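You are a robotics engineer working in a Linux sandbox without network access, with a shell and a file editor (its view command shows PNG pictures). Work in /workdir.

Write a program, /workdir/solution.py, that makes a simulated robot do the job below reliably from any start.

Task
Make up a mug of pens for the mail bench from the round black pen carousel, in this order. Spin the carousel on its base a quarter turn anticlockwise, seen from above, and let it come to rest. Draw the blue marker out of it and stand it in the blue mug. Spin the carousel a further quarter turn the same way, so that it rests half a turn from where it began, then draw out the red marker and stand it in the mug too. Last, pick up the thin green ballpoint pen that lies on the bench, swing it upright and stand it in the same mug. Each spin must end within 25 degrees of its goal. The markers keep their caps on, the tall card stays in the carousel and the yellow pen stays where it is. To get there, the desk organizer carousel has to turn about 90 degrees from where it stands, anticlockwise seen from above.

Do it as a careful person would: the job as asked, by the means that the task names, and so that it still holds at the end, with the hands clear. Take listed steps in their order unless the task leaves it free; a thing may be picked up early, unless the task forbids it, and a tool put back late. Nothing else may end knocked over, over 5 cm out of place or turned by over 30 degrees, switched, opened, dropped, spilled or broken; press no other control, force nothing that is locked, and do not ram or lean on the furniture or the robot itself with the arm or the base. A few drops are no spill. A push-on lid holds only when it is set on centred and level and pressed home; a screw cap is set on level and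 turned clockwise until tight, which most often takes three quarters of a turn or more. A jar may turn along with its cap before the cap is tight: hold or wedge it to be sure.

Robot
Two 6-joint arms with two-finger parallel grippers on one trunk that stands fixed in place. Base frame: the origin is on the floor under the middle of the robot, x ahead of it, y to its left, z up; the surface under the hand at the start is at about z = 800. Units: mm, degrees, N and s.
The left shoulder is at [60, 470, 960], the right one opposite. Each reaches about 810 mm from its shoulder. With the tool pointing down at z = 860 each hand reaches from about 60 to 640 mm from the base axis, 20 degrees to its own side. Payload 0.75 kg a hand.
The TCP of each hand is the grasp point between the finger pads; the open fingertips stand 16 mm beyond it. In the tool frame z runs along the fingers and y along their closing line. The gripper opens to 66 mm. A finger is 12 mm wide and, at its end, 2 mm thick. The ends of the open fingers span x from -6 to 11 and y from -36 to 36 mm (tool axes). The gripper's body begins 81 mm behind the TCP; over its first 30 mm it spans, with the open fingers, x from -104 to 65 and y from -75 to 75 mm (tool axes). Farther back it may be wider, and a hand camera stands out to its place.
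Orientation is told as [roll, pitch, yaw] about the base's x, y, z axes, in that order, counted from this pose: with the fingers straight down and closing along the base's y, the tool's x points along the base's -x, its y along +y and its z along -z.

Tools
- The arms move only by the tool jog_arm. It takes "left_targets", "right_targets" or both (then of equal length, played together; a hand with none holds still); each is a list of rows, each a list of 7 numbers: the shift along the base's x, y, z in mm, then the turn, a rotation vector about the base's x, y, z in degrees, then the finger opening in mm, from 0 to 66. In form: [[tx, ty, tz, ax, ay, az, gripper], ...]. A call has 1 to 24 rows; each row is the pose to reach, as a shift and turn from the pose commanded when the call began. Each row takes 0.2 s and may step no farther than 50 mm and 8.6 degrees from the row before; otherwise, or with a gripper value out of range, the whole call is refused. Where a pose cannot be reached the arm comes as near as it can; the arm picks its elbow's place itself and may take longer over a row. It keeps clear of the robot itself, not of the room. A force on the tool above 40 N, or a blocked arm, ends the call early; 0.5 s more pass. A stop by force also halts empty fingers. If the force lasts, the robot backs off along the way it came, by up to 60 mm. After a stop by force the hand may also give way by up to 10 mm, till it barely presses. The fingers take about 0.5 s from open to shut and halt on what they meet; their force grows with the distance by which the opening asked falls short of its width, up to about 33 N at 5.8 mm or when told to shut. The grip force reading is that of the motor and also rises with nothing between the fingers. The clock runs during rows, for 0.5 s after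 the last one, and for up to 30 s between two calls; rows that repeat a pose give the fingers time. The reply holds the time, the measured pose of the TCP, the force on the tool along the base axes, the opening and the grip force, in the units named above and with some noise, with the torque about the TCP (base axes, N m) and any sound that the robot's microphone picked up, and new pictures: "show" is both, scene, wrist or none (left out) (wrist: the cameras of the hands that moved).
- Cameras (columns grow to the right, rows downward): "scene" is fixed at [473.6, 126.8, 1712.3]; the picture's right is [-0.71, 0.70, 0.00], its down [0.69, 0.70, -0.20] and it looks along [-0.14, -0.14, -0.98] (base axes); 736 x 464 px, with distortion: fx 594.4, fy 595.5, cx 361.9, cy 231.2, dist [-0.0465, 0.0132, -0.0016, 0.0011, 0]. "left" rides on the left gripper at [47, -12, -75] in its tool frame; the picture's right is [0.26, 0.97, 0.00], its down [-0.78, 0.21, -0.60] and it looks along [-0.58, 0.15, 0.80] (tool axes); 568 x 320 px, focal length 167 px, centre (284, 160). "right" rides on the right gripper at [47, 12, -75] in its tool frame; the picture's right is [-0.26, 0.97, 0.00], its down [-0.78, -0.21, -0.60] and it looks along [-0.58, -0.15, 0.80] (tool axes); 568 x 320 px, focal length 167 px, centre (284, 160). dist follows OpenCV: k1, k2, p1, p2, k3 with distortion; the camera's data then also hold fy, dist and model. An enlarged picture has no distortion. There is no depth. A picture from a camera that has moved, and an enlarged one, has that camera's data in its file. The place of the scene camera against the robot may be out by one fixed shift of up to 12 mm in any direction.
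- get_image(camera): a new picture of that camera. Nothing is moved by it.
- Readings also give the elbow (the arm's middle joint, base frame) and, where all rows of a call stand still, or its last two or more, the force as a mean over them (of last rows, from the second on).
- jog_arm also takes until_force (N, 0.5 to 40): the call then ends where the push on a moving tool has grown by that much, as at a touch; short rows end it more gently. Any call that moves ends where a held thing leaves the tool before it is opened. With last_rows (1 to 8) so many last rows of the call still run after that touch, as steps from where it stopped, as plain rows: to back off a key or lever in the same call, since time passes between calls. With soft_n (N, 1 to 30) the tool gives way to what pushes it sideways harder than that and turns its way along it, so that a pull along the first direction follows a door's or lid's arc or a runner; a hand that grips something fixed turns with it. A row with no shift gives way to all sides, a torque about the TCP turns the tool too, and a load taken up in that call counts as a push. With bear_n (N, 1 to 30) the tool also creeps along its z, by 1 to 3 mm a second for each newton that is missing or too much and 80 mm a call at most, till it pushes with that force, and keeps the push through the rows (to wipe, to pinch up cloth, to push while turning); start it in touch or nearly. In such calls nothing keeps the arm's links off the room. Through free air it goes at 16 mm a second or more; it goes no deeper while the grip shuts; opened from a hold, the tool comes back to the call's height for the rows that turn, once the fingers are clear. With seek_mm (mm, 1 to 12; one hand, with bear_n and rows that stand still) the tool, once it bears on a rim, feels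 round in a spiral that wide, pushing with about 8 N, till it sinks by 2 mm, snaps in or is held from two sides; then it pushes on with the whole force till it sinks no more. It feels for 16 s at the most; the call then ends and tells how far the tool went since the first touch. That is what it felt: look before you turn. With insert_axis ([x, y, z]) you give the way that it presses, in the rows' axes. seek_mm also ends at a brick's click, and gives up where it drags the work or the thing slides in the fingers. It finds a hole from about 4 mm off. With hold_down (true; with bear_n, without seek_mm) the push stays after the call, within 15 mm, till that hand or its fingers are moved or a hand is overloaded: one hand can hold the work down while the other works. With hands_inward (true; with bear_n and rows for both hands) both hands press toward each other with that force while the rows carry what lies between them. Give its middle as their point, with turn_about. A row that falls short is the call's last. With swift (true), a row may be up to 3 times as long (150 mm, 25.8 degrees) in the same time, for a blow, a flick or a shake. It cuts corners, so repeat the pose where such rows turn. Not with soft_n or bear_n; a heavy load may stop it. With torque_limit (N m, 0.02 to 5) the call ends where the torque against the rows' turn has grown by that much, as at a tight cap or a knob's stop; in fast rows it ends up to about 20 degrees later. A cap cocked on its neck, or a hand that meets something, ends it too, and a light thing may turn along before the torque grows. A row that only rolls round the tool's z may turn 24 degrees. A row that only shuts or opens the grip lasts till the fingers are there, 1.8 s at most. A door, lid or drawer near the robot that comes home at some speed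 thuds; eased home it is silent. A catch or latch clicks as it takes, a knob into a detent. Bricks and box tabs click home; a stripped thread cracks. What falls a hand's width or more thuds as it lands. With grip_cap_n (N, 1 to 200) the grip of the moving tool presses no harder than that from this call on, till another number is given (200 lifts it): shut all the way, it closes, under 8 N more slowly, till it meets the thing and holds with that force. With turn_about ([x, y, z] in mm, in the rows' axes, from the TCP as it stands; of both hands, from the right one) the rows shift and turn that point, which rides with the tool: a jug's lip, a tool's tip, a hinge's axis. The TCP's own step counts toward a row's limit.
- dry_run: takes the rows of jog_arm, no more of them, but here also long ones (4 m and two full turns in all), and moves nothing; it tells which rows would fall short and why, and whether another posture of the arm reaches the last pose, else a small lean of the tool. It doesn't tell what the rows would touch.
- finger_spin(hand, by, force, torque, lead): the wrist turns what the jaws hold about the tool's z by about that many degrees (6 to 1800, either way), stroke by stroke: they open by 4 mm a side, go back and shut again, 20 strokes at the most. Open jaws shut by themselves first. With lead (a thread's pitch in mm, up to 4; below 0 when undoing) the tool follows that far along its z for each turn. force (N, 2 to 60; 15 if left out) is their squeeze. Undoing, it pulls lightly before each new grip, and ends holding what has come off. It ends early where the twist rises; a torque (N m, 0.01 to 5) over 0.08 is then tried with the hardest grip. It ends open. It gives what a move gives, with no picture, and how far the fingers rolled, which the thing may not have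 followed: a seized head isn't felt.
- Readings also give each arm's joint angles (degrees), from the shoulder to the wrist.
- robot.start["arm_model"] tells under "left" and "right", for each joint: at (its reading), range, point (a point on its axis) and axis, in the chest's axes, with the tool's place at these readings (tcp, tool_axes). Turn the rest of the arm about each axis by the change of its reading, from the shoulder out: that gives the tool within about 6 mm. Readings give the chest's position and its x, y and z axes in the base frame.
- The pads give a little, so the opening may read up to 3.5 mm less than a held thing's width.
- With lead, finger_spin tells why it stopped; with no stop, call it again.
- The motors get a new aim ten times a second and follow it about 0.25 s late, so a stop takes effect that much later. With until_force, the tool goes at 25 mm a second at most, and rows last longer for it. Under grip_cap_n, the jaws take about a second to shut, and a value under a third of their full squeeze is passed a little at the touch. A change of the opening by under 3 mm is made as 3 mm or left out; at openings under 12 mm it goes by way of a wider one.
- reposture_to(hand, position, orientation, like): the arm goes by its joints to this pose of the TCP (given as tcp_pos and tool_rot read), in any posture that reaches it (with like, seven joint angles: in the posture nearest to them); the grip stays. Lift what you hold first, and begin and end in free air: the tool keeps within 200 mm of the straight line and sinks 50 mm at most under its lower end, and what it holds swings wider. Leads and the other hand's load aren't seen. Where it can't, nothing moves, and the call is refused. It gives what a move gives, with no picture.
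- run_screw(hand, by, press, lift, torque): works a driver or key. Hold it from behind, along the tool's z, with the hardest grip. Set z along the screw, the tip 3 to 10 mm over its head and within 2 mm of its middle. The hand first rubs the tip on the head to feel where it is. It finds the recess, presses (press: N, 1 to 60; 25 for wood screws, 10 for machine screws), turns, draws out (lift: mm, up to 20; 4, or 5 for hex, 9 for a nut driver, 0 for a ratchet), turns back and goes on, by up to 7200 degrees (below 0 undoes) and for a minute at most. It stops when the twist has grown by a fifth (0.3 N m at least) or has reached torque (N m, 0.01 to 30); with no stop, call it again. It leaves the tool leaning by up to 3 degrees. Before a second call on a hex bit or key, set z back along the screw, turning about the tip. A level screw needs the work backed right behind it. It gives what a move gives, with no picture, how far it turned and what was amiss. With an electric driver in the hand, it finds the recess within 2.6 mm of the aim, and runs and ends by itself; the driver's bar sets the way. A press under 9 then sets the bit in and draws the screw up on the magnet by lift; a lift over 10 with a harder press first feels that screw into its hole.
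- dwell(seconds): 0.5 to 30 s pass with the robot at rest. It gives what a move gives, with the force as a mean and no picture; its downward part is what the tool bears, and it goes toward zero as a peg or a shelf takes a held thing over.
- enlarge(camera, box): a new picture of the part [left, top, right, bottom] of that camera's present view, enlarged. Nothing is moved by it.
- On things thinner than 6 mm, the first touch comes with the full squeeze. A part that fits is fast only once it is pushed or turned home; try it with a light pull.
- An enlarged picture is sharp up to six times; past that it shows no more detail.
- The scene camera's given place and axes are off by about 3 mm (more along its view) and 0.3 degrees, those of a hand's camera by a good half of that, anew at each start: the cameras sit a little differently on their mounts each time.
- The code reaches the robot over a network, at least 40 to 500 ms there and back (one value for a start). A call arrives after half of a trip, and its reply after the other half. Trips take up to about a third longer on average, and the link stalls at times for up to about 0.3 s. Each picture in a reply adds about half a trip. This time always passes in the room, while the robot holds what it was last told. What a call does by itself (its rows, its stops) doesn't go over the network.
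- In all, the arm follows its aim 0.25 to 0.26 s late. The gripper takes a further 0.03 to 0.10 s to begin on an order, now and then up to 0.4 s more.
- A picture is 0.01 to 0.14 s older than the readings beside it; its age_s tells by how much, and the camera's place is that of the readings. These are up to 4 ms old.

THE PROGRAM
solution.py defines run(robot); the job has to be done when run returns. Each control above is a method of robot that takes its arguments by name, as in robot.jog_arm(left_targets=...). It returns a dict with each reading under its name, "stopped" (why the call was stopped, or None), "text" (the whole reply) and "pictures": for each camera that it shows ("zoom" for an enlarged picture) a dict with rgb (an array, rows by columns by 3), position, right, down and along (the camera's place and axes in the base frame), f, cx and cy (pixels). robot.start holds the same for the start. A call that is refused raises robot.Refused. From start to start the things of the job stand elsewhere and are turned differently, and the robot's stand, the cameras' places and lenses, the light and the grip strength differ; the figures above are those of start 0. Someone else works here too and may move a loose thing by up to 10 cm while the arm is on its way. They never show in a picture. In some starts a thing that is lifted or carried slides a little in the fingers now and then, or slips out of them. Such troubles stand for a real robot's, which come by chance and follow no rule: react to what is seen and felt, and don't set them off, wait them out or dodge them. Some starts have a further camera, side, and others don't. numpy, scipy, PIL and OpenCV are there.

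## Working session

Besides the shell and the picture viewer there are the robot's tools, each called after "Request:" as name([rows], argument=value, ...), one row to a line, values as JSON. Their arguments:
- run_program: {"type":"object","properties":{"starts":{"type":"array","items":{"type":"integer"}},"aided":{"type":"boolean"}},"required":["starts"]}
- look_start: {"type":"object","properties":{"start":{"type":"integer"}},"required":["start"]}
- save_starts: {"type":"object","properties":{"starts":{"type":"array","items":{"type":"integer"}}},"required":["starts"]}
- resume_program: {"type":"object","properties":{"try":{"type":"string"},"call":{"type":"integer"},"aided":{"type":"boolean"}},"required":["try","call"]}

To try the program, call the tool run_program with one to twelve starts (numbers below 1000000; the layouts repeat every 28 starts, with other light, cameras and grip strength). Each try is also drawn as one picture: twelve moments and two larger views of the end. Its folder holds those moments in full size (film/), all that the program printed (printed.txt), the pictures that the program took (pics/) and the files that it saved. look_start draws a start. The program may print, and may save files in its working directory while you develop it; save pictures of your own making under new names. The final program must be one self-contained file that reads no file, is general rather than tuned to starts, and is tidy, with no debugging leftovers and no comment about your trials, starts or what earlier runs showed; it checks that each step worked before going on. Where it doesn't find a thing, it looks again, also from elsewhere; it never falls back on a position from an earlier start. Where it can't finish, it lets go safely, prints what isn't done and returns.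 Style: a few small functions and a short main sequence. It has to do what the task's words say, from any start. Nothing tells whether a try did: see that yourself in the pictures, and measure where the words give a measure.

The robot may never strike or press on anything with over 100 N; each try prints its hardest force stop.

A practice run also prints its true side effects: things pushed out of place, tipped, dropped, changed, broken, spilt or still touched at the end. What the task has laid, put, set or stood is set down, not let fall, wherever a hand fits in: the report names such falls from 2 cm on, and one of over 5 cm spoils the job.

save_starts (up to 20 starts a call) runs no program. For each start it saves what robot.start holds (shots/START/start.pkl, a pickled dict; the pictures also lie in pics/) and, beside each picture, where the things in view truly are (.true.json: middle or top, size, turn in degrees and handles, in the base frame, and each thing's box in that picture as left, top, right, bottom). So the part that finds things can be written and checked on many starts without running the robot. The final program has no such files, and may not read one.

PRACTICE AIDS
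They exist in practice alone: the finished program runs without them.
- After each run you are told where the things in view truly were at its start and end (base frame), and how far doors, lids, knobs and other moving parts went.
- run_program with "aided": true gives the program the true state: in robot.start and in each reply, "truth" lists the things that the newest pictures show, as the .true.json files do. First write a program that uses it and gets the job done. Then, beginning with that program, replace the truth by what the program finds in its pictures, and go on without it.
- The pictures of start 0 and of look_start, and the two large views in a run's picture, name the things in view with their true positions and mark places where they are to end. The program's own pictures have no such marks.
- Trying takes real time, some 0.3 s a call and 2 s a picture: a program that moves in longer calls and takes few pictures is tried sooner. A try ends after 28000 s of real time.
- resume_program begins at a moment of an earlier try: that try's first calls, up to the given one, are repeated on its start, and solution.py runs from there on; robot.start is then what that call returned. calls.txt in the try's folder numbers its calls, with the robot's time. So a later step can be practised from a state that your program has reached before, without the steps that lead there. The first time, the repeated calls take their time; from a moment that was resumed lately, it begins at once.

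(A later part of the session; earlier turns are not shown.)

```bash
cd /workdir && cat my/core_b.py
```

```text
# ---------------------------------------------------------------- the robot

def tool_axes(azimuth, tilt):
    """The tool's axes when its fingers are tilted from straight down toward an azimuth."""
    return Rotation.from_euler("ZY", [azimuth, -tilt], degrees=True).as_matrix() @ DOWN


def pose_at(place, azimuth, tilt):
    return np.array(place, float), tool_axes(azimuth, tilt)


class Hand:
    """One arm. Moves start from the measured pose, so that the sag of the joints does not add up."""

    def __init__(self, robot, readings, side):
        self.robot, self.readings, self.side, self.gap = robot, readings, side, OPEN

    def pose(self):
        axes = Rotation.from_euler("xyz", self.readings[self.side + "_tool_rot"], degrees=True).as_matrix() @ DOWN
        return np.array(self.readings[self.side + "_tcp_pos"], float), axes

    def is_at(self, place):
        return np.linalg.norm(self.pose()[0] - place) < 20

    def holds(self, shape):
        return self.gap == 0 and shape.radius < self.readings[self.side + "_finger_gap"] < 3 * shape.radius

    def swing(self, place, axes, shares):
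        """The rotations at these shares of the way to a pose, the way round that the wrist can go; and the angle."""
        ahead = azimuth_of(np.array([self.pose()[0], place]) - SHOULDERS[self.side])
        first, last = ends = Rotation.from_matrix([self.pose()[1] @ DOWN, axes @ DOWN]).as_euler("ZXY", degrees=True)
        ends[:, 0] = wrap(ends[:, 0] - ahead) + ahead
        turns = Rotation.from_euler("ZXY", first + np.outer(shares, last - first), degrees=True)
        return turns, np.abs(last - first).sum()

    def jog(self, rows, **options):
        rows = [[float(value) for value in (*row, self.gap)] for row in rows]
        self.readings.update(self.robot.jog_arm(**{self.side + "_targets": rows}, show="none", **options))
        if self.readings["stopped"]:
            raise Setback(self.readings["stopped"])

    def move(self, place, axes, step=40):
        """Go along a straight line, by at most step a row."""
        shift = place - self.pose()[0]
        count = int(np.ceil(max(np.linalg.norm(shift) / step, self.swing(place, axes, 0)[1] / 8, 1)))
        shares = np.linspace(0, 1, count + 1)
        turns, _ = self.swing(place, axes, shares)
        for i in range(0, count, 23):
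            rows = np.c_[np.outer(shares - shares[i], shift), (turns * turns[i].inv()).as_rotvec(degrees=True)]
            rows = rows[i + 1:i + 24]
            self.jog([*rows, rows[-1]])

    def settle(self, place, axes, step=40, within=2.5):
        """Move, and make up for what the soft joints fall short."""
        for _ in range(4):
            self.move(place, axes, step)
            reached, reached_axes = self.pose()
            miss = max(np.linalg.norm(reached - place), 100 * Rotation.from_matrix(reached_axes @ axes.T).magnitude())
            if miss < within:
                return
        if miss > within + 15:
            raise Setback(f"the {self.side} hand cannot get to {np.round(place)}")

    def shift(self, by, step=40):
        place, axes = self.pose()
        self.move(place + by, axes, step)

    def touch(self, way):
        """Creep this way until the hand, or what it holds, bears lightly on something."""
        self.jog(np.zeros((24, 6)), bear_n=3, insert_axis=[float(value) for value in way])

    def set_gap(self, gap):
        if gap != self.gap:
            self.gap = gap
            self.jog(np.zeros((5, 6)))

    def stand_at(self, place, azimuth, tilt):
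        if not self.is_at(place):
            self.settle(*pose_at(place, azimuth, tilt), within=20)

    def park(self):
        self.stand_at(*PARKED[self.side])


class Camera:
    """A camera that stands fixed, or rides on a hand."""

    def __init__(self, robot, name, hand=None):
        self.robot, self.name, self.hand, self.fixed = robot, name, hand, hand is None
        self.mount = hand.pose if hand else lambda: (np.zeros(3), np.eye(3))
        place, axes = self.mount()
        self.lens = View(robot.start["pictures"][name]).corrected(axes.T, -place @ axes)

    def look(self, rods=(), margin=40):
        """A new view: of these rods and a margin round them, or else of everything."""
        low, high = np.zeros(2), self.lens.size
        if rods:
            place, axes = self.mount()
            points = [rod.point(s) + (margin + rod.shape.radius) * way
                      for rod in rods for s in (0, rod.shape.length) for way in (*np.eye(3), *-np.eye(3))]
            pixels = self.lens.pixels((np.array(points) - place) @ axes)
            low, high = np.clip(pixels.min(0), 0, high - 60), np.clip(pixels.max(0), 60, high)
        box = [int(value) for value in (*low, *high)]
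        return View(self.robot.enlarge(camera=self.name, box=box)["pictures"]["zoom"])


class Job:
    """The robot, and what it knows of the bench."""

    def __init__(self, robot):
        readings = dict(robot.start)
        self.setbacks = (Setback, robot.Refused)
        self.left, self.right = Hand(robot, readings, "left"), Hand(robot, readings, "right")
        self.left_eye, self.right_eye = Camera(robot, "left", self.left), Camera(robot, "right", self.right)
        self.fixed_eyes = [Camera(robot, name) for name in ("scene", "side") if name in robot.start["pictures"]]
        self.pivot = self.angle = self.first_angle = self.carousel_eye = self.mug = None
        self.mug_seen = {}    # by a hand's post: where the mug's mouth appeared from there
        self.taken = {}       # by name: the shapes of the pens taken so far, with the gripped end as top
        self.stood = set()    # the names of those that were let go in the mug
        self.in_mug = {}      # by name: the rod as last seen there
        self.held = None      # the rod in the left hand, in the tool's frame
        self.taken_at = None  # the pose in which it was gripped


# ---------------------------------------------------------------- planning

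def hand_points(gap):
    """Points on the fingers, the gripper's body and what stands out from it, in the tool's frame."""
    fingers = [(x, side * (gap / 2 + y), FINGERTIP - back) for back in range(0, 81, 10) for side in (-1, 1)
               for y in (0, min(42, 2 + 0.6 * back)) for x in (-6 - 0.12 * back, 11 + 0.1 * back)]
    wide = max(55, gap / 2 + 42)
    boxes = [((-30, -wide, -125), (35, wide, -72)), ((-104, -22, -130), (-55, 22, -81)),
             ((30, -25, -105), (65, 25, -72)), ((-32, -32, -230), (32, 32, -130))]
    grid = np.stack(np.meshgrid((0, 0.5, 1), (0, 0.25, 0.5, 0.75, 1), (0, 0.5, 1)), -1).reshape(-1, 3)
    return np.vstack([fingers] + [low + grid * np.subtract(high, low) for low, high in boxes])


def distance_to_box(points, middle, half):
    beyond = np.abs(points - middle) - half
    return np.linalg.norm(np.maximum(beyond, 0), axis=-1) + np.minimum(beyond.max(-1), 0)


def distance_to_drum(points, middle, radius, top):
    return np.maximum(np.linalg.norm((points - middle)[..., :2], axis=-1) - radius, points[..., 2] - top)


def distance_to_rod(points, rod):
    along = np.clip(dot(points - rod.foot, rod.up), rod.shape.radius, rod.shape.length - rod.shape.radius)
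    return np.linalg.norm(points - rod.foot - along[..., None] * rod.up, axis=-1) - rod.shape.radius


def distances(job, points):
    """For each thing on the bench, how far these points are from it."""
    local = (points - job.pivot) @ turn(job.angle)
    for cup in (CARD_CUP, *CUPS.values()):
        half = np.array([CUP_HALF, CUP_HALF, cup.rim - BENCH])
        yield distance_to_box(local, (cup.x, cup.y, BENCH), half - 10) - 10  # with rounded corners
    slopes = local @ np.array([[0.55, 0.95], [0, 0], [0.84, 0.31]]) - (890, 384)
    yield np.maximum(distance_to_box(local, (65, 0, BENCH), (70, 27, 246)), slopes.max(-1))  # the fin
    yield distance_to_box(local, (-13, 0, BENCH), (11, 35, 372))  # the card
    yield distance_to_drum(points, job.pivot, BASE.radius, PLATE)
    yield distance_to_drum(points, job.mug.foot, MUG.radius, MUG_RIM)
    yield distance_to_drum(points, job.mug.foot, MUG.radius + 30, MUG_RIM - 15).clip(0) + 5  # wherever its handle is
    for rod in job.in_mug.values():
        yield distance_to_rod(points, rod)


def lack(value, wanted):
    return np.maximum(wanted - value, 0) ** 2


def strain(place, axes):
    """The cost of left-hand poses that stretch the arm out, or straighten, overbend or wind up its wrist."""
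    to_wrist = place - WRIST * axes[..., 2] - SHOULDERS["left"]
    reach, way = np.linalg.norm(to_wrist, axis=-1, keepdims=True), unit(to_wrist)
    elbow = to_wrist / 2 + np.sqrt(np.maximum(LIMB ** 2 - reach ** 2 / 4, 0)) * unit(UP - way[..., 2:] * way)
    bend = np.degrees(np.arccos(np.clip(dot(unit(to_wrist - elbow), axes[..., 2]), -1, 1)))
    wound = np.abs(wrap(azimuth_of(axes[..., 1]) - 90 - azimuth_of(way)))
    return lack(REACH, reach[..., 0]) + lack(bend, 22) + lack(110, bend) + lack(150, wound)


def hand_cost(job, place, axes, gap, shifts):
    """The cost of left-hand poses, each taken with all these shifts: strain, and nearness to things."""
    places = [place + shift for shift in shifts]
    points = np.hstack([at[:, None] + hand_points(gap) @ axes.transpose(0, 2, 1) for at in places])
    return (sum(lack(distance.min(1), 22) for distance in distances(job, points))
            + np.max([strain(at, axes) for at in places], 0))


def plan_route(job, place, axes):
    """The pose by way of which the left hand, and what it holds, gets to this pose with most room and least strain."""
    start = job.left.pose()[0]
    low, high = sorted((start[2], place[2]))
    vias = RNG.uniform((200, 0, low, 0), (480, 480, max(high, 1180), 1), (150, 4))  # place, share of the turn
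    shares = np.linspace(0, 1, 8)[1:, None, None] ** 1.5
    path = np.concatenate([end + shares * (vias - end) for end in (np.r_[start, 0], np.r_[place, 1])]).reshape(-1, 4)
    turns = job.left.swing(place, axes, path[:, 3])[0].as_matrix() @ DOWN
    carried = [job.held.point(s) for s in np.linspace(0, job.held.shape.length, 9)] if job.held else []
    points = path[:, None, :3] + np.vstack([hand_points(job.left.gap)[::3], *carried]) @ turns.transpose(0, 2, 1)
    cost = sum(lack(distance.min(1), 50) for distance in (*distances(job, points), points[..., 2] - BENCH))
    cost = (cost + 4 * strain(path[:, :3], turns)).reshape(-1, len(vias)).sum(0)
    best = vias[np.argmin(cost + sum(np.linalg.norm(vias[:, :3] - end, axis=1) for end in (start, place)))]
    return best[:3], job.left.swing(place, axes, best[3])[0].as_matrix()[0] @ DOWN


def pose_holding(held, rod, facing):
    """The tool's pose that makes the held rod coincide with this one, the fingers coming in along facing."""
    def frame(up, towards):
        front = unit(towards - dot(towards, up)[..., None] * up)
        return np.stack([front, np.cross(up, front), up + 0 * front], -1)

    axes = frame(rod.up, facing) @ frame(held.up, UP).swapaxes(-1, -2)
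    return rod.foot - (axes @ held.foot[..., None])[..., 0], axes


def grip_on(shape, angle, below_top, beyond_tcp=0.0):
    """A rod in the tool's frame, pinched below its top, with this angle between the fingers and its lower part."""
    up = -np.stack([np.sin(np.radians(angle)), 0 * angle, np.cos(np.radians(angle))], -1)
    return Rod(shape, np.multiply.outer(beyond_tcp, UP) - (shape.length - below_top) * up, up)


def plan_draw(job, rod, rim):
    """The grip and the fingers' way in for drawing a marker out of a cup."""
    azimuth, angle = np.stack(np.meshgrid(np.arange(-110.0, 31, 5), np.arange(50.0, 76, 5))).reshape(2, -1)
    below_top = np.clip(rod.point(0)[2] - rim - 24, 6, 20)
    place, axes = pose_holding(grip_on(rod.shape, angle, below_top), rod, level(azimuth))
    cost = hand_cost(job, place, axes, 46, (0, -70 * axes[..., 2], (rim + 35 - PLATE) * UP))
    best = np.argmin(cost + 0.5 * (angle - 60) ** 2)
    return grip_on(rod.shape, angle[best], below_top), level(azimuth[best])


def plan_pick(job, rod):
    """The pen with the end to grip as its top, the grip, and how far askew the fingers close in to spare the wrist.

    That end is the freer one, or by choice a marker's cap.
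    """
    angle = np.arange(56.0, 90, 3)
    beyond_tcp = (FINGERTIP + 1 - rod.shape.radius) / np.sin(np.radians(angle))
    plans = []
    for end, extra in ((rod, 0), (rod.end_for_end(), 300 * (rod.shape in CUPS))):
        for skew in (0, -8, 8, -16, 16):
            place, axes = pose_holding(grip_on(end.shape, angle, PEN_GRIP, beyond_tcp).moved(turn(skew), 0), end, -UP)
            back = -70 * axes[..., 2]
            cost = hand_cost(job, place, axes, 36, (0, back, back + 60 * UP)) + 0.5 * (angle - 65) ** 2 + skew ** 2
            best = cost.argmin()
            plans.append((cost[best] + extra, end, grip_on(end.shape, angle[best], PEN_GRIP, beyond_tcp[best]), skew))
    return min(plans, key=lambda plan: plan[0])[1:]


def way_into_mug(mug, rod):
    """The stations of a rod's foot: over the mug's mouth, inside it, over its spot, and just short of the floor."""
    entry = (rod.foot + mug.foot) / 2 * (1, 1, 0) + MUG_RIM * UP
    return entry + 28 * UP, entry - 12 * UP, rod.foot + 55 * UP, rod.foot + 15 * UP


def plan_stand(job):
    """Where the held rod is to stand in the mug, and the fingers' way in.

    A marker slides to a steep lean once it is let go, so it is set down leaning away from the hand and the carousel.
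    """
    shape, mug = job.held.shape, job.mug

    def unpack(p):
        foot = mug.foot * (1, 1, 0) + np.c_[p[:, :2], np.full(len(p), MUG_FLOOR + 5)]
        return Rod(shape, foot, unit(np.c_[p[:, 2:4], np.full(len(p), 100)])), level(p[:, 4])

    def score(p):
        rods, facing = unpack(p)
        over, *stations = way_into_mug(mug, rods)
        cost = hand_cost(job, *pose_holding(job.held, rods, facing), 32, (0, over - rods.foot)) + 0.02 * p[:, 4] ** 2
        line = rods.up[:, None] * np.linspace(0, shape.length, 21)[:, None]
        for other in job.in_mug.values():
            gaps = [distance_to_rod(foot[:, None] + line, other).min(1) for foot in stations]
            cost += 4 * lack(np.min(gaps, 0) - shape.radius, 9)
        for height, bore in ((0, MUG_FLOOR_RADIUS), (MUG.length - 10, MUG_BORE)):
            off_middle = (rods.foot + rods.up * height / rods.up[:, 2:] - mug.foot)[:, :2]
            cost += 4 * lack(bore - shape.radius - np.linalg.norm(off_middle, axis=1), 9)
        if shape is not GREEN:
            lean = rods.up * (1, 1, 0)
            cost += 0.3 * lack(100 * dot(lean, facing), 28) + 0.1 * lack(30, abs(wrap(azimuth_of(lean) - p[:, 4])))
            cost += lack(distance_to_drum(mug.foot + 85 * unit(lean), job.pivot, 150, PLATE), 35)
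        return -cost

    guesses = RNG.uniform((-22, -22, -40, -40, -80), (22, 22, 40, 40, 40), (600, 5))  # foot, lean in %, azimuth
    rods, facing = unpack(evolve(score, guesses, rounds=14, keep=25)[0][None])
    return Rod(shape, rods.foot[0], rods.up[0]), facing[0]
< truncated lines 289-307 >
...the bench gives for a thing is open to doubt.
        rod, score = fit([view], guesses_about(rough, 8, (0 if eye.fixed else 0.1) * (rough.foot - view.eye)))
        if score > needed:
            return rod._replace(foot=np.r_[rod.foot[:2], rough.foot[2]]), eye
    raise Setback(f"the {name} is not to be seen")


def view_of_carousel(job):
    """A view of the carousel, and the markers that have not been taken out of it."""
    view = job.carousel_eye.look([Rod(BASE._replace(length=330), job.pivot + BENCH * UP, UP)], margin=10)
    return view, [shape for shape in CUPS if shape.name not in job.taken]


def pivot_in(job, view):
    """Where a view shows the carousel's middle. Its cups can mimic its base, so a move needs clear signs."""
    (near, near_score), (far, far_score) = (
        fit([view], guesses_standing(BASE, job.pivot[:2] - reach, job.pivot[:2] + reach, 2000)) for reach in (15, 120))
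    return (far if far_score > near_score + 0.08 else near).foot * (1, 1, 0)


def find_carousel(job):
    if job.carousel_eye and job.carousel_eye.fixed:
        job.pivot = pivot_in(job, view_of_carousel(job)[0])
    else:
        base, job.carousel_eye = find(job, BASE.name, lambda *_: guesses_standing(BASE, (380, -250), (720, 200)), 0.18)
        job.pivot = base.foot * (1, 1, 0)
    job.angle = carousel_angle(*view_of_carousel(job), job.pivot, np.arange(-90.0, 270.0))
    if job.first_angle is None:
        job.first_angle = job.angle


def watch_carousel(job, expected):
    """With the right hand at the carousel: check that it stands about where it stood, and tell its angle."""
    if not job.carousel_eye.fixed:
        return expected
    view, markers = view_of_carousel(job)
    before, job.pivot = job.pivot, pivot_in(job, view)
    if np.linalg.norm(job.pivot - before) > 25:
        raise Setback("the carousel is not where it was")
    return carousel_angle(view, markers, job.pivot, expected + np.arange(-35.0, 36.0))


def find_in_cup(job, shape):
    """A marker in its cup, or None."""
    find_carousel(job)
    cup, axes = CUPS[shape], turn(job.angle)
    seated = Rod(shape, job.pivot + axes @ SEATS[shape], UP)
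    guesses = guesses_leaning(part_of(shape, 0, 50), job.pivot + axes @ (cup.x, cup.y, PLATE), cup.rim, 30)
    for eye in job.fixed_eyes:
        rod, score = fit([eye.look([seated], margin=60)], guesses)
        if score > 0.3:
            return seated if np.linalg.norm(rod.point(0) - seated.point(0)) < 20 else rod._replace(shape=shape)
    return None if shape.name in job.taken else seated


def find_on_bench(job, shape):
    rod, _ = find(job, shape.name, lambda _, view: guesses_lying(shape, view, (200, -200), (620, 480)), 0.4)
    return rod._replace(shape=shape)


def find_mug(job):
    """Find the mug; what stands in it goes along. Returns the camera that shows it."""
    def guesses(eye, _):
        return guesses_standing(MUG if eye.fixed else MUG_WALL, (230, -50), (640, 520))

    mug, eye = find(job, MUG.name, guesses, 0.45)
    job.in_mug = {name: rod.moved(np.eye(3), mug.foot - job.mug.foot) for name, rod in job.in_mug.items()}
    job.mug, job.mug_seen = mug._replace(shape=MUG_WALL), {}
    return eye


def view_of_mug(job, post, rod):
    """A view of the mug and a rod from one of the hands' posts, aligned by how the mug appears."""
    mug, (x, y, _) = job.mug, job.mug.foot
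    eye, place, aside, tilt = {"front": (job.right_eye, (130, min(y - 130, 180), 970), 10, 55),
                               "right": (job.right_eye, (job.pivot[0] - 280, y - 260, 1030), 10, 40),
                               "left": (job.left_eye, (x - 110, y + 190, 1100), -10, 20)}[post]
    eye.hand.set_gap(OPEN)
    eye.hand.stand_at(place, azimuth_of(mug.foot - place) + aside, tilt)
    view = eye.look([mug, rod], margin=30)
    seen, score = fit([view], guesses_near(mug, 25, 3))
    if score < 0.45 or np.linalg.norm(seen.point(0) - job.mug_seen.setdefault(post, seen.point(0))) > 25:
        raise Setback("the mug is not where it was")
    rays = [unit(one.point(0) - view.eye) for one in (mug, seen)]
    axes = Rotation.align_vectors([rays[0], UP], [rays[1], seen.up], [100, 1])[0].as_matrix()
    return view.corrected(axes, mug.point(0) - axes @ seen.point(0))


def views_of_mug(job, rod):
    """Views from both of the right hand's posts, which together give depth."""
    return [view_of_mug(job, post, rod) for post in ("front", "right")]


def survey_mug(job):
    """Find the mug, and see which of the pens that have been let go stand in it, and how."""
    eye = find_mug(job)
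    room = Rod(MUG._replace(length=190, radius=60), job.mug.foot, UP)
    views = ([eye.look([room])] if eye.fixed else []) + views_of_mug(job, room)
    floor = job.mug.foot * (1, 1, 0) + MUG_FLOOR * UP
    for shape in job.taken.values():
        if not (job.held and job.held.shape == shape):
            above_rim = part_of(shape, 0, shape.length - MUG.length)
            guesses = guesses_leaning(above_rim, floor, MUG_RIM, MUG_BORE - shape.radius)
            rod, score = fit(views, guesses)
            if score < 0.3 and shape.name in job.stood and not job.held:  # the pens may hide each other
                fits = [fit([view], guesses) for view in (*views, view_of_mug(job, "left", room))]
                rod, score = max(fits, key=lambda one: one[1])
                job.left.park()
            if score > 0.3:
                job.in_mug[shape.name] = rod._replace(shape=shape)


def aim(job, rod, doubt):
    """A rod on the bench or in a cup as the left hand's camera sees it, which leaves out the errors of the arm."""
    view = job.left_eye.look([rod])
    if rod.up[2] < 0.5:
        seen, score = fit([view], guesses_about(rod._replace(shape=part_of(on_wood(rod.shape), 0, 70)), doubt))
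        seen = slid_to_end(view, seen)
    else:
        hidden = (CUPS[rod.shape].rim + 6 - PLATE) / rod.up[2]
        above_rim = part_of(rod.shape, 0, max(rod.shape.length - hidden, 12))
        seen, score = fit([view], guesses_near(rod._replace(shape=above_rim), doubt, 2))
    if score < 0.35:
        raise Setback(f"the {rod.shape.name} is not where it was")
    return seen._replace(shape=rod.shape)


def sight_held_rod(job, shift, tilt):
    """Measure the held rod against the mug. Returns its foot; job.held then includes the errors of the arm."""
    place, axes = job.left.pose()
    expected = job.held.moved(axes, place)
    clear_of_fingers = part_of(expected.shape, PEN_GRIP + 10, expected.shape.length)
    guesses = guesses_near(expected._replace(shape=clear_of_fingers), shift, tilt, 8000)
    seen, score = fit(views_of_mug(job, expected), guesses)
    if score < 0.35 or not job.left.holds(seen.shape):
        raise Setback(f"the {seen.shape.name} is not to be seen over the mug")
    job.held = seen._replace(shape=expected.shape).moved(axes.T, -place @ axes)
    return seen.foot


# ---------------------------------------------------------------- spinning the carousel

def push_pose(job, angle):
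    """The pose in which the right hand's shut fingers touch the back of the card's cup at this carousel angle.

    Where the cup is far away the hand lies flatter, and at last it points more along the arm.
    """
    for stretch in range(0, 45, 2):
        azimuth, tilt = 10 + 0.3 * angle + max(stretch - 34, 0), 45 + min(stretch, 34)
        wedge = 2 + 27 * np.tan(np.radians(np.clip(azimuth - angle + 31, 0, 50)))  # the fingers widen toward the hand
        tip = job.pivot + turn(angle) @ (CARD_CUP.x, CUP_HALF + wedge, CARD_CUP.rim - 40)
        axes = tool_axes(azimuth, tilt)
        if np.linalg.norm(tip - (WRIST + FINGERTIP) * axes[:, 2] - SHOULDERS["right"]) < REACH - 5:
            break
    return tip - FINGERTIP * axes[:, 2], axes


def push_round(job, start, goal):
    """Push the carousel slowly round to the goal, seeing on the way how much is left, and draw the hand out."""
    job.right.set_gap(0)
    place, axes = push_pose(job, start)
    place += 25 * level(start + 90)
    job.right.settle(place - 90 * unit(axes[:, 2] * (1, 1, 0)), axes, within=8)
    angle, pushed = watch_carousel(job, start), start
    try:
        job.right.settle(place, axes, step=15, within=8)
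        job.right.move(*push_pose(job, start), step=5)
        for _ in range(5):
            angle = watch_carousel(job, angle)
            left = goal - angle
            if left < 6:
                break
            ahead = left - 20 if left > 30 else left
            for share in np.linspace(0, 1, int(ahead / 15) + 2)[1:]:
                job.right.move(*push_pose(job, pushed + share * ahead), step=5)
            angle, pushed = angle + ahead, pushed + ahead
    finally:
        job.right.shift(-90 * unit(job.right.pose()[1][:, 2] * (1, 1, 0)) + 20 * UP, step=15)


def spin(job, turned):
    """True if the carousel rests this far round from where it began; else a try at getting it there."""
    find_carousel(job)
    left = job.first_angle + turned - job.angle
    if left > 14:
        push_round(job, job.angle, job.angle + left)
    elif left < -22:
        raise Setback("the carousel has turned too far")
    return left <= 14


# ---------------------------------------------------------------- moving the pens

def travel(job, place, axes, within=10):
    """Take the left hand a long way, with the right hand out of its path."""
    job.right.park()
    job.left.move(*plan_route(job, place, axes), step=30 if job.held else 40)
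    job.left.settle(place, axes, step=25, within=within)


def withdraw(job):
    """Lift the left hand clear, with what it still holds, and park both hands."""
    hand = job.left
    if job.held and not hand.holds(job.held.shape):
        job.held = None
    if not hand.is_at(PARKED["left"][0]):
        place, axes = hand.pose()
        rod = job.held and job.held.moved(axes, place)
        rise = 1035 - rod.foot[2] if rod and rod.up[2] > 0.7 else min(1090 - place[2], 110)
        hand.shift(max(rise, 0) * UP, step=20)
        if job.mug:
            travel(job, *pose_at(*PARKED["left"]), within=20)
    hand.park()
    job.right.park()
    job.right.set_gap(OPEN)


def close_in(job, rod, held, facing):
    """Bring the open fingers near a rod, aiming anew on the way. Returns the pose for the grip."""
    place, axes = pose_holding(held, rod, facing)
    travel(job, place - 70 * axes[:, 2], axes)
    for _ in range(4):
        before, rod = rod, aim(job, rod, 18)
        place, axes = pose_holding(held, rod, facing)
        if np.linalg.norm(rod.point(0) - before.point(0)) < 20:
            break
        job.left.settle(place - 70 * axes[:, 2], axes, step=20, within=5)
    job.left.settle(place - 24 * axes[:, 2] + 3 * UP, axes, step=15)
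    return pose_holding(held, aim(job, rod, 5), facing)


def grasp(job, held):
    job.left.set_gap(0)
    if not job.left.holds(held.shape):
        let_go(job, held.shape)
        raise Setback(f"the fingers missed the {held.shape.name}")
    job.held, job.taken_at, job.taken[held.shape.name] = held, job.left.pose(), held.shape


def let_go(job, shape):
    job.held = None
    job.left.set_gap(2 * shape.radius + 14)
    job.left.shift(45 * UP - 25 * job.left.pose()[1][:, 2], step=12)


def draw_marker(job, rod):
    """Pinch a marker's cap and lift the marker straight out of its cup."""
    rim = CUPS[rod.shape].rim
    held, facing = plan_draw(job, rod, rim)
    job.left.set_gap(46)
    job.left.settle(*close_in(job, rod, held, facing), step=8)
    grasp(job, held)
    place, axes = job.left.pose()
    job.left.settle(place + (rim + 35 - PLATE) * UP, axes, step=15, within=8)


def pick_pen(job, rod):
    """Pinch a pen that lies on the bench near one end, and lift it."""
    rod, held, skew = plan_pick(job, rod)
    job.left.set_gap(36)
    place, axes = close_in(job, rod, held.moved(turn(skew), 0), -UP)
    job.left.settle(place + 11 * UP, axes, step=8)
    job.left.touch(-UP)
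    grasp(job, held)
    job.left.shift(80 * UP, step=10)


def stand_in_mug(job):
    """Carry the held rod over the mug, line its foot up by sight, lower it to the floor and let go."""
    goal, facing = plan_stand(job)
    over, *stations = way_into_mug(job.mug, goal)

    def pose_for(foot):
        return pose_holding(job.held, goal._replace(foot=foot), facing)

    travel(job, *pose_for(over + 90 * UP))
    sight_held_rod(job, 16, 9)
    for near_enough in (6, 8, 10, 12):
        job.left.settle(*pose_for(over), step=12)
        if np.linalg.norm((sight_held_rod(job, 7, 3) - over)[:2]) < near_enough:
            break
    else:
        raise Setback(f"the {goal.shape.name} does not line up with the mug")
    for foot in stations:
        job.left.settle(*pose_for(foot), step=8, within=3)
    job.left.touch(-UP)
    view_of_mug(job, "right", goal)  # it is still round the rod
    job.stood.add(goal.shape.name)
    let_go(job, goal.shape)


def transfer(job, shape):
    """True if the pen stands in the mug; else a try at getting it there from wherever it is now."""
    survey_mug(job)
    if shape.name in job.in_mug:
        return True
    if not job.held:
        job.right.park()
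        marker = shape in CUPS and find_in_cup(job, shape)
        if marker:
            draw_marker(job, marker)
        else:
            pick_pen(job, find_on_bench(job, shape))
    stand_in_mug(job)
    return False


def put_back(job, _):
    """True if the left hand is empty; else a try at setting its pen down where it was taken from."""
    if not job.held:
        return True
    place, axes = job.taken_at
    travel(job, place + (205 if place[2] > MUG_RIM else 80) * UP, axes, within=3)
    job.left.settle(place + 15 * UP, axes, step=10)
    job.left.touch(-UP)
    let_go(job, job.held.shape)
    return False


# ---------------------------------------------------------------- the job

STEPS = (("spin the carousel a quarter turn", spin, 90),
         ("stand the blue marker in the mug", transfer, BLUE),
         ("spin the carousel on to half a turn", spin, 180),
         ("stand the red marker in the mug", transfer, RED),
         ("stand the green pen in the mug", transfer, GREEN),
         ("see that the carousel still rests at half a turn", spin, 180))


def insist(job, what, step, goal):
    """Repeat a step, each time from parked hands, until it sees its goal reached. True if it does."""
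    for _ in range(7):
        try:
            withdraw(job)
            if step(job, goal):
                return True
        except job.setbacks as setback:
            print(f"Setback while trying to {what}: {setback}")
    return False


def run(robot):
    job = Job(robot)
    for done, step in enumerate(STEPS):
        if not insist(job, *step):
            insist(job, "let go safely", put_back, None)
            print("Not done:", "; ".join(what for what, _, _ in STEPS[done:]))
            return
    print("Done: the carousel is half a turn round, and both markers and the green pen stand in the mug.")
```

```bash
cd /workdir && cat my/mk.sh my/dev.py my/tipset.py my/t_push.py; diff my/core_b.py my/core_b_v4.py; ls my; ls
```

```text
#!/bin/bash
cd /workdir; cat my/core_a.py my/core_b.py > my/sol.py
if [ "$1" = final ]; then cp my/sol.py solution.py; else cat my/sol.py my/dev.py > solution.py; fi
python3 -m pyflakes my/sol.py 2>/dev/null; python3 -c "import solution"; wc -l my/sol.py


# ================= development wrapper =================
import pickle as _pickle, traceback as _tb, sys as _sys
np.set_printoptions(precision=1, suppress=True, linewidth=200)
_SUM = []; _LOG = []; _S = {'truth': {}, 'n': 0, 'calls': 0}
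def _true_rods(truth):
    out = []
    pens = [t for t in truth if t['name'] == 'marker pen']; caps = [t for t in truth if t['name'] == 'marker cap']
    for c in caps:
        for p in pens:
            v = np.array(c['centre']) - p['centre']
            if abs(np.linalg.norm(v) - 87) < 2 and abs(wrap(c['yaw'] - p['yaw'])) < 6:
                u = unit(v); out.append(('marker', np.array(p['centre']) - 88 * u, u))
    for t in truth:
        if t['name'] == 'mug' and 'top' in t: out.append(('mug', np.array(t['top']) - 7 * UP, UP))
        if t['name'] == 'desk organizer': out.append(('carousel', np.array(t['centre']) - 10 * UP, UP))
        if t['name'] == 'ballpoint pen': out.append(('pen', np.array(t['centre']), np.array([t['yaw'], t['tilt'], t['foot_top_z'][0]])))
    return out
class _Robot:
    def __init__(s, r): s._r = r; s.start = r.start; s.Refused = r.Refused; _S['truth'] = r.start.get('truth', [])
    def __getattr__(s, name):
        def call(**kw):
            rep = getattr(s._r, name)(**kw); _S['calls'] += 1
            if 'truth' in rep: _S['truth'] = rep['truth']
            if 'time_s' in rep: _S['state'] = {k: v for k, v in rep.items() if k not in ('pictures', 'truth')}
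            if name == 'enlarge':
                p = dict(rep['pictures']['zoom']); p['rgb'] = cv2.imencode('.png', p['rgb'])[1]
                _LOG.append(dict(kind='pic', call=_S['calls'], cam=kw['camera'], pic=p, truth=_S['truth'], state=_S.get('state'))); _S['cam'] = kw['camera']
            if name == 'jog_arm':
                side = 'left' if 'left_targets' in kw else 'right'
                _LOG.append(dict(kind='jog', call=_S['calls'], side=side, state=_S['state'], truth=_S['truth']))
                f = np.linalg.norm(rep[side + '_force'])
                notes = [l for l in rep['text'].split('\n') if not l.startswith(('left_', 'right_', 'chest', 'time_s', 'left joints allow', 'right joints allow', 'head pan', 'stops so far'))]
                if rep['stopped'] or f > 33 or notes or 'bear_n' in kw: print(f"  [{_S['calls']}] jog {side} f={f:.0f}", notes, np.array(rep[side + '_tcp_pos']) - _S.get('last' + side, 0) if 'bear_n' in kw else '')
                _S['last' + side] = np.array(rep[side + '_tcp_pos'])
            return rep
        return call
_fit = fit
_vi = View.__init__
def _vinit(s, p): _vi(s, p); s.call = _S['calls']
View.__init__ = _vinit
def fit(views, guesses, *a, **k):
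    rod, score = _fit(views, guesses, *a, **k)
    kind = rod.shape.name.split()[-1]; mid = rod.point(rod.shape.length / 2)
    c = [t for t in _true_rods(_S['truth']) if t[0] == kind]; msg = ''
    if c and kind == 'pen':
        t = min(c, key=lambda t: np.linalg.norm(t[1] - mid)); d = level(t[2][0]) * np.cos(np.radians(t[2][1])); zz = np.sin(np.radians(t[2][1])) * UP
        u = max([d + zz, d - zz, -d + zz, -d - zz], key=lambda u: u @ rod.up)
        msg = f"| mid err {mid - t[1]} foot err {rod.foot - t[1] + 70 * u} true yaw,tilt,z {t[2]} az {azimuth_of(rod.up):.0f}"
    elif c:
        t = min(c, key=lambda t: np.linalg.norm(t[1] + t[2] * rod.shape.length / 2 - mid))
        msg = f"| foot err {rod.foot - t[1]} top err {rod.point(0) - t[1] - rod.shape.length * t[2]}"
    who = _sys._getframe(1).f_code.co_name
    print(f"  [{_S['calls']}] {who:13s} {_S.get('cam'):5s} {rod.shape.name:11s} s={score:.2f} foot {rod.foot} up% {100 * rod.up} {msg}")
    _LOG.append(dict(kind='fit', call=_S['calls'], who=who, shape=(rod.shape.name, rod.shape.length, rod.shape.radius, [tuple(b) for b in rod.shape.bands], rod.shape.taper), foot=rod.foot, up=rod.up, score=score,
                     cams=[(v.eye, v.axes) for v in views], pics=[v.call for v in views], mean=(guesses.foot.mean(0), unit(guesses.up.mean(0)))))
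    return rod, score
def _show(tag):
    print(f"  [{_S['calls']}] t={_S.get('state', {}).get('time_s')} {tag}", *[f"\n        {t[0]} {t[1]} {100 * t[2] if t[0] != 'pen' else t[2]}" for t in _true_rods(_S['truth']) if t[0] != 'carousel' and t[1][1] > -60 and tag.startswith(('>let_go', '<let_go', '<grasp', '<transfer'))])
def _wrap(name):
    f = globals()[name]
    def g(*a, **k):
        if not name.startswith('plan'): _show('>' + name)
        r = f(*a, **k)
        if name == 'plan_route': print('       route', a[0].left.pose()[0], '->', r[0], r[1][:, 2] * 100, '->', a[1])
        elif name.startswith('plan'): print('      ', [(x.foot, 100 * x.up) if isinstance(x, Rod) else x if np.isscalar(x) else round(float(azimuth_of(x))) for x in r])
        if name == 'grasp': print('       gap', _S['state']['left_finger_gap'], 'tcp', _S['state']['left_tcp_pos'], 'J', _S['state']['left_joint angles'])
        if name in ('let_go', 'grasp'): _show('<' + name)
        return r
    globals()[name] = g
for _n in ('push_round', 'draw_marker', 'pick_pen', 'grasp', 'stand_in_mug', 'let_go', 'plan_draw', 'plan_pick', 'plan_stand', 'survey_mug', 'plan_route'): _wrap(_n)
_se = slid_to_end
def slid_to_end(view, rod):
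    r = _se(view, rod); print(f"       slid by {(r.foot - rod.foot) @ rod.up:.1f}"); return r
_ca = carousel_angle
def carousel_angle(*a):
    r = _ca(*a); print(f"  [{_S['calls']}] angle {r:.0f} true", [t['now'] for t in _S['truth'] if 'now' in t and 'carousel' in t['name']]); return r
_run = run
def run(robot):
    try: _run(_Robot(robot))
    except Exception: print(_tb.format_exc())
    print('\n'.join(_SUM + [' ' * 200] * 8))
    _pickle.dump(_LOG, open('log.pkl', 'wb'))
import sys,glob,os; sys.path.insert(0,'/workdir/my')
from ov import *
S=[]
for run in sorted(sum((glob.glob(f'/workdir/runs/{p}*') for p in ('016','017','018','019')),[])):
    L=load(os.path.basename(run)); pics={e['call']:e for e in L if e['kind']=='pic'}; last=None; armed=False
    for e in L:
        if e['kind']=='pic' and e['cam']=='scene':
            s=e['state']
            if s is None: continue
            if s['right_finger_gap']>60: last=e; armed=True
            elif armed and last['pic']['rgb'].shape==e['pic']['rgb'].shape and abs(last['pic']['cx']-e['pic']['cx'])<0.01 and abs(last['pic']['cy']-e['pic']['cy'])<0.01:
                S.append((os.path.basename(run),e['call'],last['pic'],e['pic'],s)); armed=False
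            else: armed=False
pickle.dump(S,open('/workdir/my/tipset.pkl','wb')); print(len(S))
import sys,pickle,glob,os; sys.path.insert(0,'/workdir/my')
from sol import *
np.set_printoptions(precision=0,suppress=True,linewidth=220)
for run in sorted(sum((glob.glob(f'/workdir/runs/{p}*') for p in sys.argv[1:]),[])):
    L=pickle.load(open(run+'/log.pkl','rb')); piv=None; last=0; out=[]; first=None
    for e in L:
        if e['kind']!='jog': continue
        t=e['truth']; c=[x for x in t if 'carousel' in x['name'] and 'now' in x]
        if not c: continue
        ang=c[0]['now']; 
        o=[x for x in t if x['name']=='desk organizer']
        yaw=(o[0]['yaw']-90) if o else 0
        p=np.array(c[0]['centre'])*(1,1,0)-turn(ang+yaw)@(28,-0.7,0)
        if first is None: first=p
        if e['side']=='right' and ang-last>2:
            s=e['state']; ax=Rotation.from_euler('xyz',s['right_tool_rot'],degrees=True).as_matrix()@DOWN
            tip=(np.array(s['right_tcp_pos'])+16*ax[:,2]-p)@turn(ang+yaw)
            d=np.linalg.norm(p-first)
            out.append(f"{ang:.0f}:({tip[0]:.0f},{tip[1]:.0f},{tip[2]-1054:.0f})"+(f"*{d:.0f}" if d>2.5 else ''))
        last=ang
    print(os.path.basename(run)[-11:],' '.join(out))
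320,326d319
< def pivot_in(job, view):
<     """Where a view shows the carousel's middle. Its cups can mimic its base, so a move needs clear signs."""
<     (near, near_score), (far, far_score) = (
<         fit([view], guesses_standing(BASE, job.pivot[:2] - reach, job.pivot[:2] + reach, 2000)) for reach in (15, 120))
<     return (far if far_score > near_score + 0.08 else near).foot * (1, 1, 0)
< 
< 
328,332c321,322
<     if job.carousel_eye and job.carousel_eye.fixed:
<         job.pivot = pivot_in(job, view_of_carousel(job)[0])
<     else:
<         base, job.carousel_eye = find(job, BASE.name, lambda *_: guesses_standing(BASE, (380, -250), (720, 200)), 0.18)
<         job.pivot = base.foot * (1, 1, 0)
---
>     base, job.carousel_eye = find(job, BASE.name, lambda *_: guesses_standing(BASE, (380, -250), (720, 200)), 0.18)
>     job.pivot = base.foot * (1, 1, 0)
339c329
<     """With the right hand at the carousel: check that it stands about where it stood, and tell its angle."""
---
>     """With the right hand at the carousel: check that it stands where it stood, and tell its angle."""
343,344c333,334
<     before, job.pivot = job.pivot, pivot_in(job, view)
<     if np.linalg.norm(job.pivot - before) > 25:
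---
>     base, _ = fit([view], guesses_standing(BASE, job.pivot[:2] - 100, job.pivot[:2] + 100, 1500))
>     if np.linalg.norm((base.foot - job.pivot)[:2]) > 25:
457c447
<         tip = job.pivot + turn(angle) @ (CARD_CUP.x, CUP_HALF + wedge, CARD_CUP.rim - 40)
---
>         tip = job.pivot + turn(angle) @ (CARD_CUP.x - 6, CUP_HALF + wedge, CARD_CUP.rim - 32)
465c455,459
<     """Push the carousel slowly round to the goal, seeing on the way how much is left, and draw the hand out."""
---
>     """Push the carousel slowly round to the goal, see near the end how much is left, and draw the hand out."""
>     def sweep(first, last):
>         for angle in np.linspace(first, last, int(abs(last - first) / 15) + 2)[1:]:
>             job.right.move(*push_pose(job, angle), step=5)
> 
470c464
<     angle, pushed = watch_carousel(job, start), start
---
>     watch_carousel(job, start)
474,476c468,471
<         for _ in range(5):
<             angle = watch_carousel(job, angle)
<             left = goal - angle
---
>         pushed = max(goal - 20, start)
>         sweep(start, pushed)
>         for _ in range(3):
>             left = goal - watch_carousel(job, min(pushed, goal))
479,482c474,475
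<             ahead = left - 20 if left > 30 else left
<             for share in np.linspace(0, 1, int(ahead / 15) + 2)[1:]:
<                 job.right.move(*push_pose(job, pushed + share * ahead), step=5)
<             angle, pushed = angle + ahead, pushed + ahead
---
>             sweep(pushed, pushed + left)
>             pushed += left
a.png
b.png
base.py
c.png
car.py
core_a.py
core_a_v1.py
core_a_v2.py
core_a_v3.py
core_a_v4.py
core_b.py
core_b_v1.py
core_b_v2.py
core_b_v3.py
core_b_v4.py
d.png
dev.py
fault.py
kin.py
lib.py
mk.sh
montage.py
mugset.pkl
mugset.py
o1.txt
o2.txt
ov.py
ovaim.py
p1.py
p2.py
p3.py
pr.sh
replay.py
sol.py
stats.py
t_aim.py
t_aim2.py
t_base.py
t_draw.py
t_lying.py
t_mug.py
t_pen.py
t_pivot.py
t_push.py
t_reg.py
t_rival.py
t_sight.py
t_sight2.py
t_single.py
tab.py
test_a.py
test_b.py
test_plan.py
tipset.pkl
tipset.py
tri.py
my
pics
runs
shots
solution.py
start0
```

```bash
cd /workdir && export OMP_NUM_THREADS=1; python3 my/t_push.py 019 016 017 | cut -c1-200; ls runs | tail -30; sed -n 286,312p my/core_b.py; cat my/car.py my/pr.sh
```

```text
6_start1003 12:(-65,66,-28) 28:(-61,57,-29) 43:(-61,54,-30) 61:(-54,50,-32) 74:(-57,48,-31) 83:(-55,47,-32) 90:(-56,47,-33) 93:(-56,47,-34) 110:(-55,45,-31) 124:(-56,45,-33) 138:(-58,44,-33) 155:(-57,
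_start20417 8:(-69,53,-33) 22:(-67,45,-26) 38:(-69,40,-28) 54:(-67,38,-30) 68:(-67,38,-33) 79:(-67,39,-33) 90:(-68,41,-33) 107:(-67,43,-32) 120:(-68,43,-33) 133:(-68,42,-33) 146:(-70,42,-32) 157:(-70,
016_start21 11:(-66,54,-28) 26:(-67,46,-29) 40:(-67,42,-30) 57:(-65,40,-32) 70:(-67,39,-31) 80:(-67,40,-33) 91:(-68,41,-32) 108:(-66,42,-32) 120:(-68,44,-32) 135:(-69,44,-33) 147:(-69,43,-33) 160:(-70
016_start27 14:(-48,87,-55) 30:(-50,78,-33) 44:(-50,72,-29) 59:(-49,68,-26) 71:(-54,63,-29) 82:(-55,59,-32) 87:(-58,56,-32) 94:(-62,53,-30) 104:(-65,48,-33) 116:(-67,45,-31) 128:(-67,42,-34) 141:(-69,
start301288 16:(-63,54,-30) 28:(-68,46,-29) 44:(-68,43,-29) 60:(-70,42,-31) 71:(-72,41,-31) 80:(-74,42,-33) 87:(-74,42,-33) 102:(-76,43,-33) 115:(-75,44,-31) 130:(-73,46,-33) 142:(-73,46,-32) 157:(-71
016_start43 9:(-86,47,-28) 24:(-84,44,-29) 36:(-84,42,-30) 50:(-85,41,-31) 63:(-82,40,-32) 75:(-81,40,-33) 87:(-82,42,-24) 96:(-76,42,-32) 110:(-74,43,-32) 123:(-70,43,-32) 139:(-66,44,-33) 155:(-63,4
016_start47 16:(-45,80,-54) 26:(-54,66,-34) 36:(-60,58,-24) 52:(-62,56,-30) 66:(-62,51,-31) 76:(-65,49,-32) 88:(-67,48,-32) 92:(-67,47,-32) 104:(-69,46,-32) 116:(-71,44,-32) 128:(-72,41,-34) 140:(-74,
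start480022 9:(-72,55,-32) 23:(-70,48,-26) 40:(-68,46,-30) 56:(-67,44,-32) 68:(-67,42,-31) 81:(-67,42,-33) 90:(-70,43,-29) 103:(-66,43,-32) 117:(-65,44,-32) 133:(-65,44,-33) 147:(-64,45,-32) 159:(-65,
6_start5150 5:(-66,75,-58) 21:(-59,63,-32) 32:(-66,55,-24) 47:(-67,55,-29) 62:(-65,50,-31) 72:(-68,49,-31) 80:(-68,47,-32) 86:(-68,46,-33) 88:(-67,46,-32) 100:(-70,46,-33) 115:(-68,44,-32) 128:(-68,44
_start64123 4:(-78,50,-30) 20:(-76,45,-28) 36:(-71,41,-29) 50:(-71,39,-30) 65:(-70,39,-32) 77:(-69,39,-33) 92:(-70,41,-31) 104:(-66,43,-33) 122:(-62,45,-31) 135:(-63,45,-32) 150:(-61,46,-32) 164:(-61,
start777001 6:(-68,72,-53) 16:(-70,60,-30) 30:(-77,55,-29) 44:(-74,52,-31) 58:(-73,50,-32) 69:(-73,47,-32) 76:(-76,45,-32) 85:(-79,45,-30) 96:(-72,45,-32) 109:(-72,45,-32) 124:(-68,44,-33) 138:(-68,42
start912345 6:(-56,64,-55) 16:(-60,53,-27) 32:(-66,44,-31) 46:(-67,41,-31) 60:(-69,39,-30) 73:(-71,38,-31) 82:(-75,40,-33) 88:(-75,41,-33) 92:(-75,41,-30) 106:(-75,43,-32) 119:(-76,43,-33) 130:(-79,43
017_start0 3:(-62,71,-53) 14:(-66,58,-29) 28:(-68,51,-28) 42:(-67,49,-29) 58:(-68,45,-31) 70:(-67,43,-31) 80:(-69,43,-33) 88:(-69,43,-33) 103:(-68,43,-32) 117:(-68,44,-32) 131:(-68,43,-32) 143:(-69,43
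017_start1 7:(-54,74,-53) 19:(-60,61,-34) 32:(-62,53,-25) 47:(-63,51,-30) 62:(-65,48,-31) 74:(-66,45,-33) 82:(-66,45,-32) 89:(-71,45,-33) 105:(-68,45,-33) 118:(-69,44,-32) 131:(-71,43,-33) 144:(-69,42
017_start10 7:(-74,58,-35) 23:(-66,54,-24) 39:(-66,49,-29) 55:(-62,47,-32) 68:(-62,45,-32) 81:(-61,44,-32) 90:(-63,44,-31) 105:(-59,44,-32) 122:(-57,45,-33) 138:(-57,46,-32) 153:(-58,47,-33) 171:(-54,
017_start11 7:(-85,33,-25) 19:(-88,30,-23)*8 38:(-85,30,-33)*13 47:(-83,30,-33)*13 60:(-80,31,-32)*13 72:(-80,33,-29)*13 89:(-71,37,-18)*14 108:(-62,41,-32)*13 122:(-59,44,-32)*14 137:(-60,47,-32)*13 
017_start2 14:(-57,55,-34) 30:(-53,46,-24) 44:(-59,40,-30) 62:(-58,39,-30) 79:(-59,40,-32) 90:(-62,41,-33) 99:(-63,42,-34) 115:(-66,44,-31) 127:(-69,45,-32) 139:(-71,45,-33) 150:(-76,44,-33) 162:(-78,
017_start5 7:(-69,53,-31) 20:(-70,46,-28) 36:(-66,41,-29) 53:(-65,39,-30) 68:(-65,39,-33) 81:(-63,39,-32) 93:(-66,41,-32) 109:(-62,42,-34) 122:(-62,43,-32) 137:(-63,42,-33) 149:(-66,42,-32) 161:(-67,4
019_start11 7:(-79,37,-34) 25:(-73,34,-36) 40:(-72,31,-38)*3 52:(-68,30,-40) 63:(-67,31,-41)*3 73:(-66,32,-41)*3 84:(-66,34,-40) 97:(-60,38,-22)*4
19_start202 13:(-78,42,-32) 33:(-73,37,-39) 44:(-73,36,-39) 58:(-71,35,-39) 70:(-70,35,-40) 79:(-70,36,-41) 90:(-69,38,-40)
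019_start27 16:(-39,85,-63) 32:(-38,78,-40) 46:(-39,72,-34) 59:(-41,68,-38) 70:(-45,63,-38) 79:(-45,61,-39) 86:(-49,58,-40)
019_start43 12:(-77,52,-37) 26:(-76,47,-37) 37:(-77,45,-38) 52:(-77,42,-39) 63:(-76,42,-41) 74:(-75,40,-39) 86:(-77,42,-37)
019_start47 4:(-79,82,-60)*26 22:(-58,71,-44)*41 26:(-70,65,-32)*41 40:(-67,62,-38)*40 52:(-65,59,-40)*41 62:(-66,55,-40)*41 81:(-66,49,-38)*41 92:(-66,47,-25)*41
19_start707 8:(-84,36,-35) 28:(-73,32,-37) 41:(-73,30,-37)*3 52:(-73,29,-40) 67:(-70,30,-40) 80:(-70,32,-40) 91:(-70,35,-40)
016_start47
016_start480022
016_start5150
016_start64123
016_start777001
016_start912345
017_start0
017_start1
017_start10
017_start11
017_start2
017_start5
018_start101
018_start1010
018_start1111
018_start1212
018_start202
018_start303
018_start404
018_start505
018_start606
018_start707
018_start808
018_start909
019_start11
019_start202
019_start27
019_start43
019_start47
019_start707
    guesses = RNG.uniform((-22, -22, -40, -40, -80), (22, 22, 40, 40, 40), (600, 5))  # foot, lean in %, azimuth
    rods, facing = unpack(evolve(score, guesses, rounds=14, keep=25)[0][None])
    return Rod(shape, rods.foot[0], rods.up[0]), facing[0]


# ---------------------------------------------------------------- finding things

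def eyes(job):
    """The fixed cameras, then the right hand's from several places."""
    yield from job.fixed_eyes
    for lookout in LOOKOUTS:
        job.right.stand_at(*lookout)
        yield job.right_eye


def find(job, name, guesses_for, needed):
    """Search the bench with one camera after another. Returns the thing and the camera that shows it."""
    for eye in eyes(job):
        view = eye.look()
        rough, _ = fit([view], guesses_for(eye, view))
        view = eye.look([rough])
        # A hand's camera is poorly aimed, so the distance that the bench gives for a thing is open to doubt.
        rod, score = fit([view], guesses_about(rough, 8, (0 if eye.fixed else 0.1) * (rough.foot - view.eye)))
        if score > needed:
            return rod._replace(foot=np.r_[rod.foot[:2], rough.foot[2]]), eye
    raise Setback(f"the {name} is not to be seen")

import sys,pickle; sys.path.insert(0,'/workdir/my')
from sol import *
from ov import load
np.set_printoptions(precision=1,suppress=True,linewidth=220)
L=load(sys.argv[1]); a,b=int(sys.argv[2]),int(sys.argv[3])
for e in L:
    if e['kind'] in('jog','pic') and a<=e['call']<=b:
        t=e['truth']; c=[x for x in t if 'carousel' in x['name'] and 'now' in x]; o=[x for x in t if x['name']=='desk organizer']
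        s=e['state']; side=e.get('side','left')
        print(e['call'],e['kind'],e.get('side',e.get('cam')),np.array(s[side+'_tcp_pos']),np.array(s[side+'_tool_rot']),'F',np.array(s[side+'_force']),'gap',s[side+'_finger_gap'],[x['now'] for x in c],[(np.array(x['centre']),x['yaw']) for x in o])
#!/bin/bash
grep -v "genexpr\|^ *$\|scene carousel" /workdir/runs/$1/printed.txt | cut -c1-${2:-200}
```

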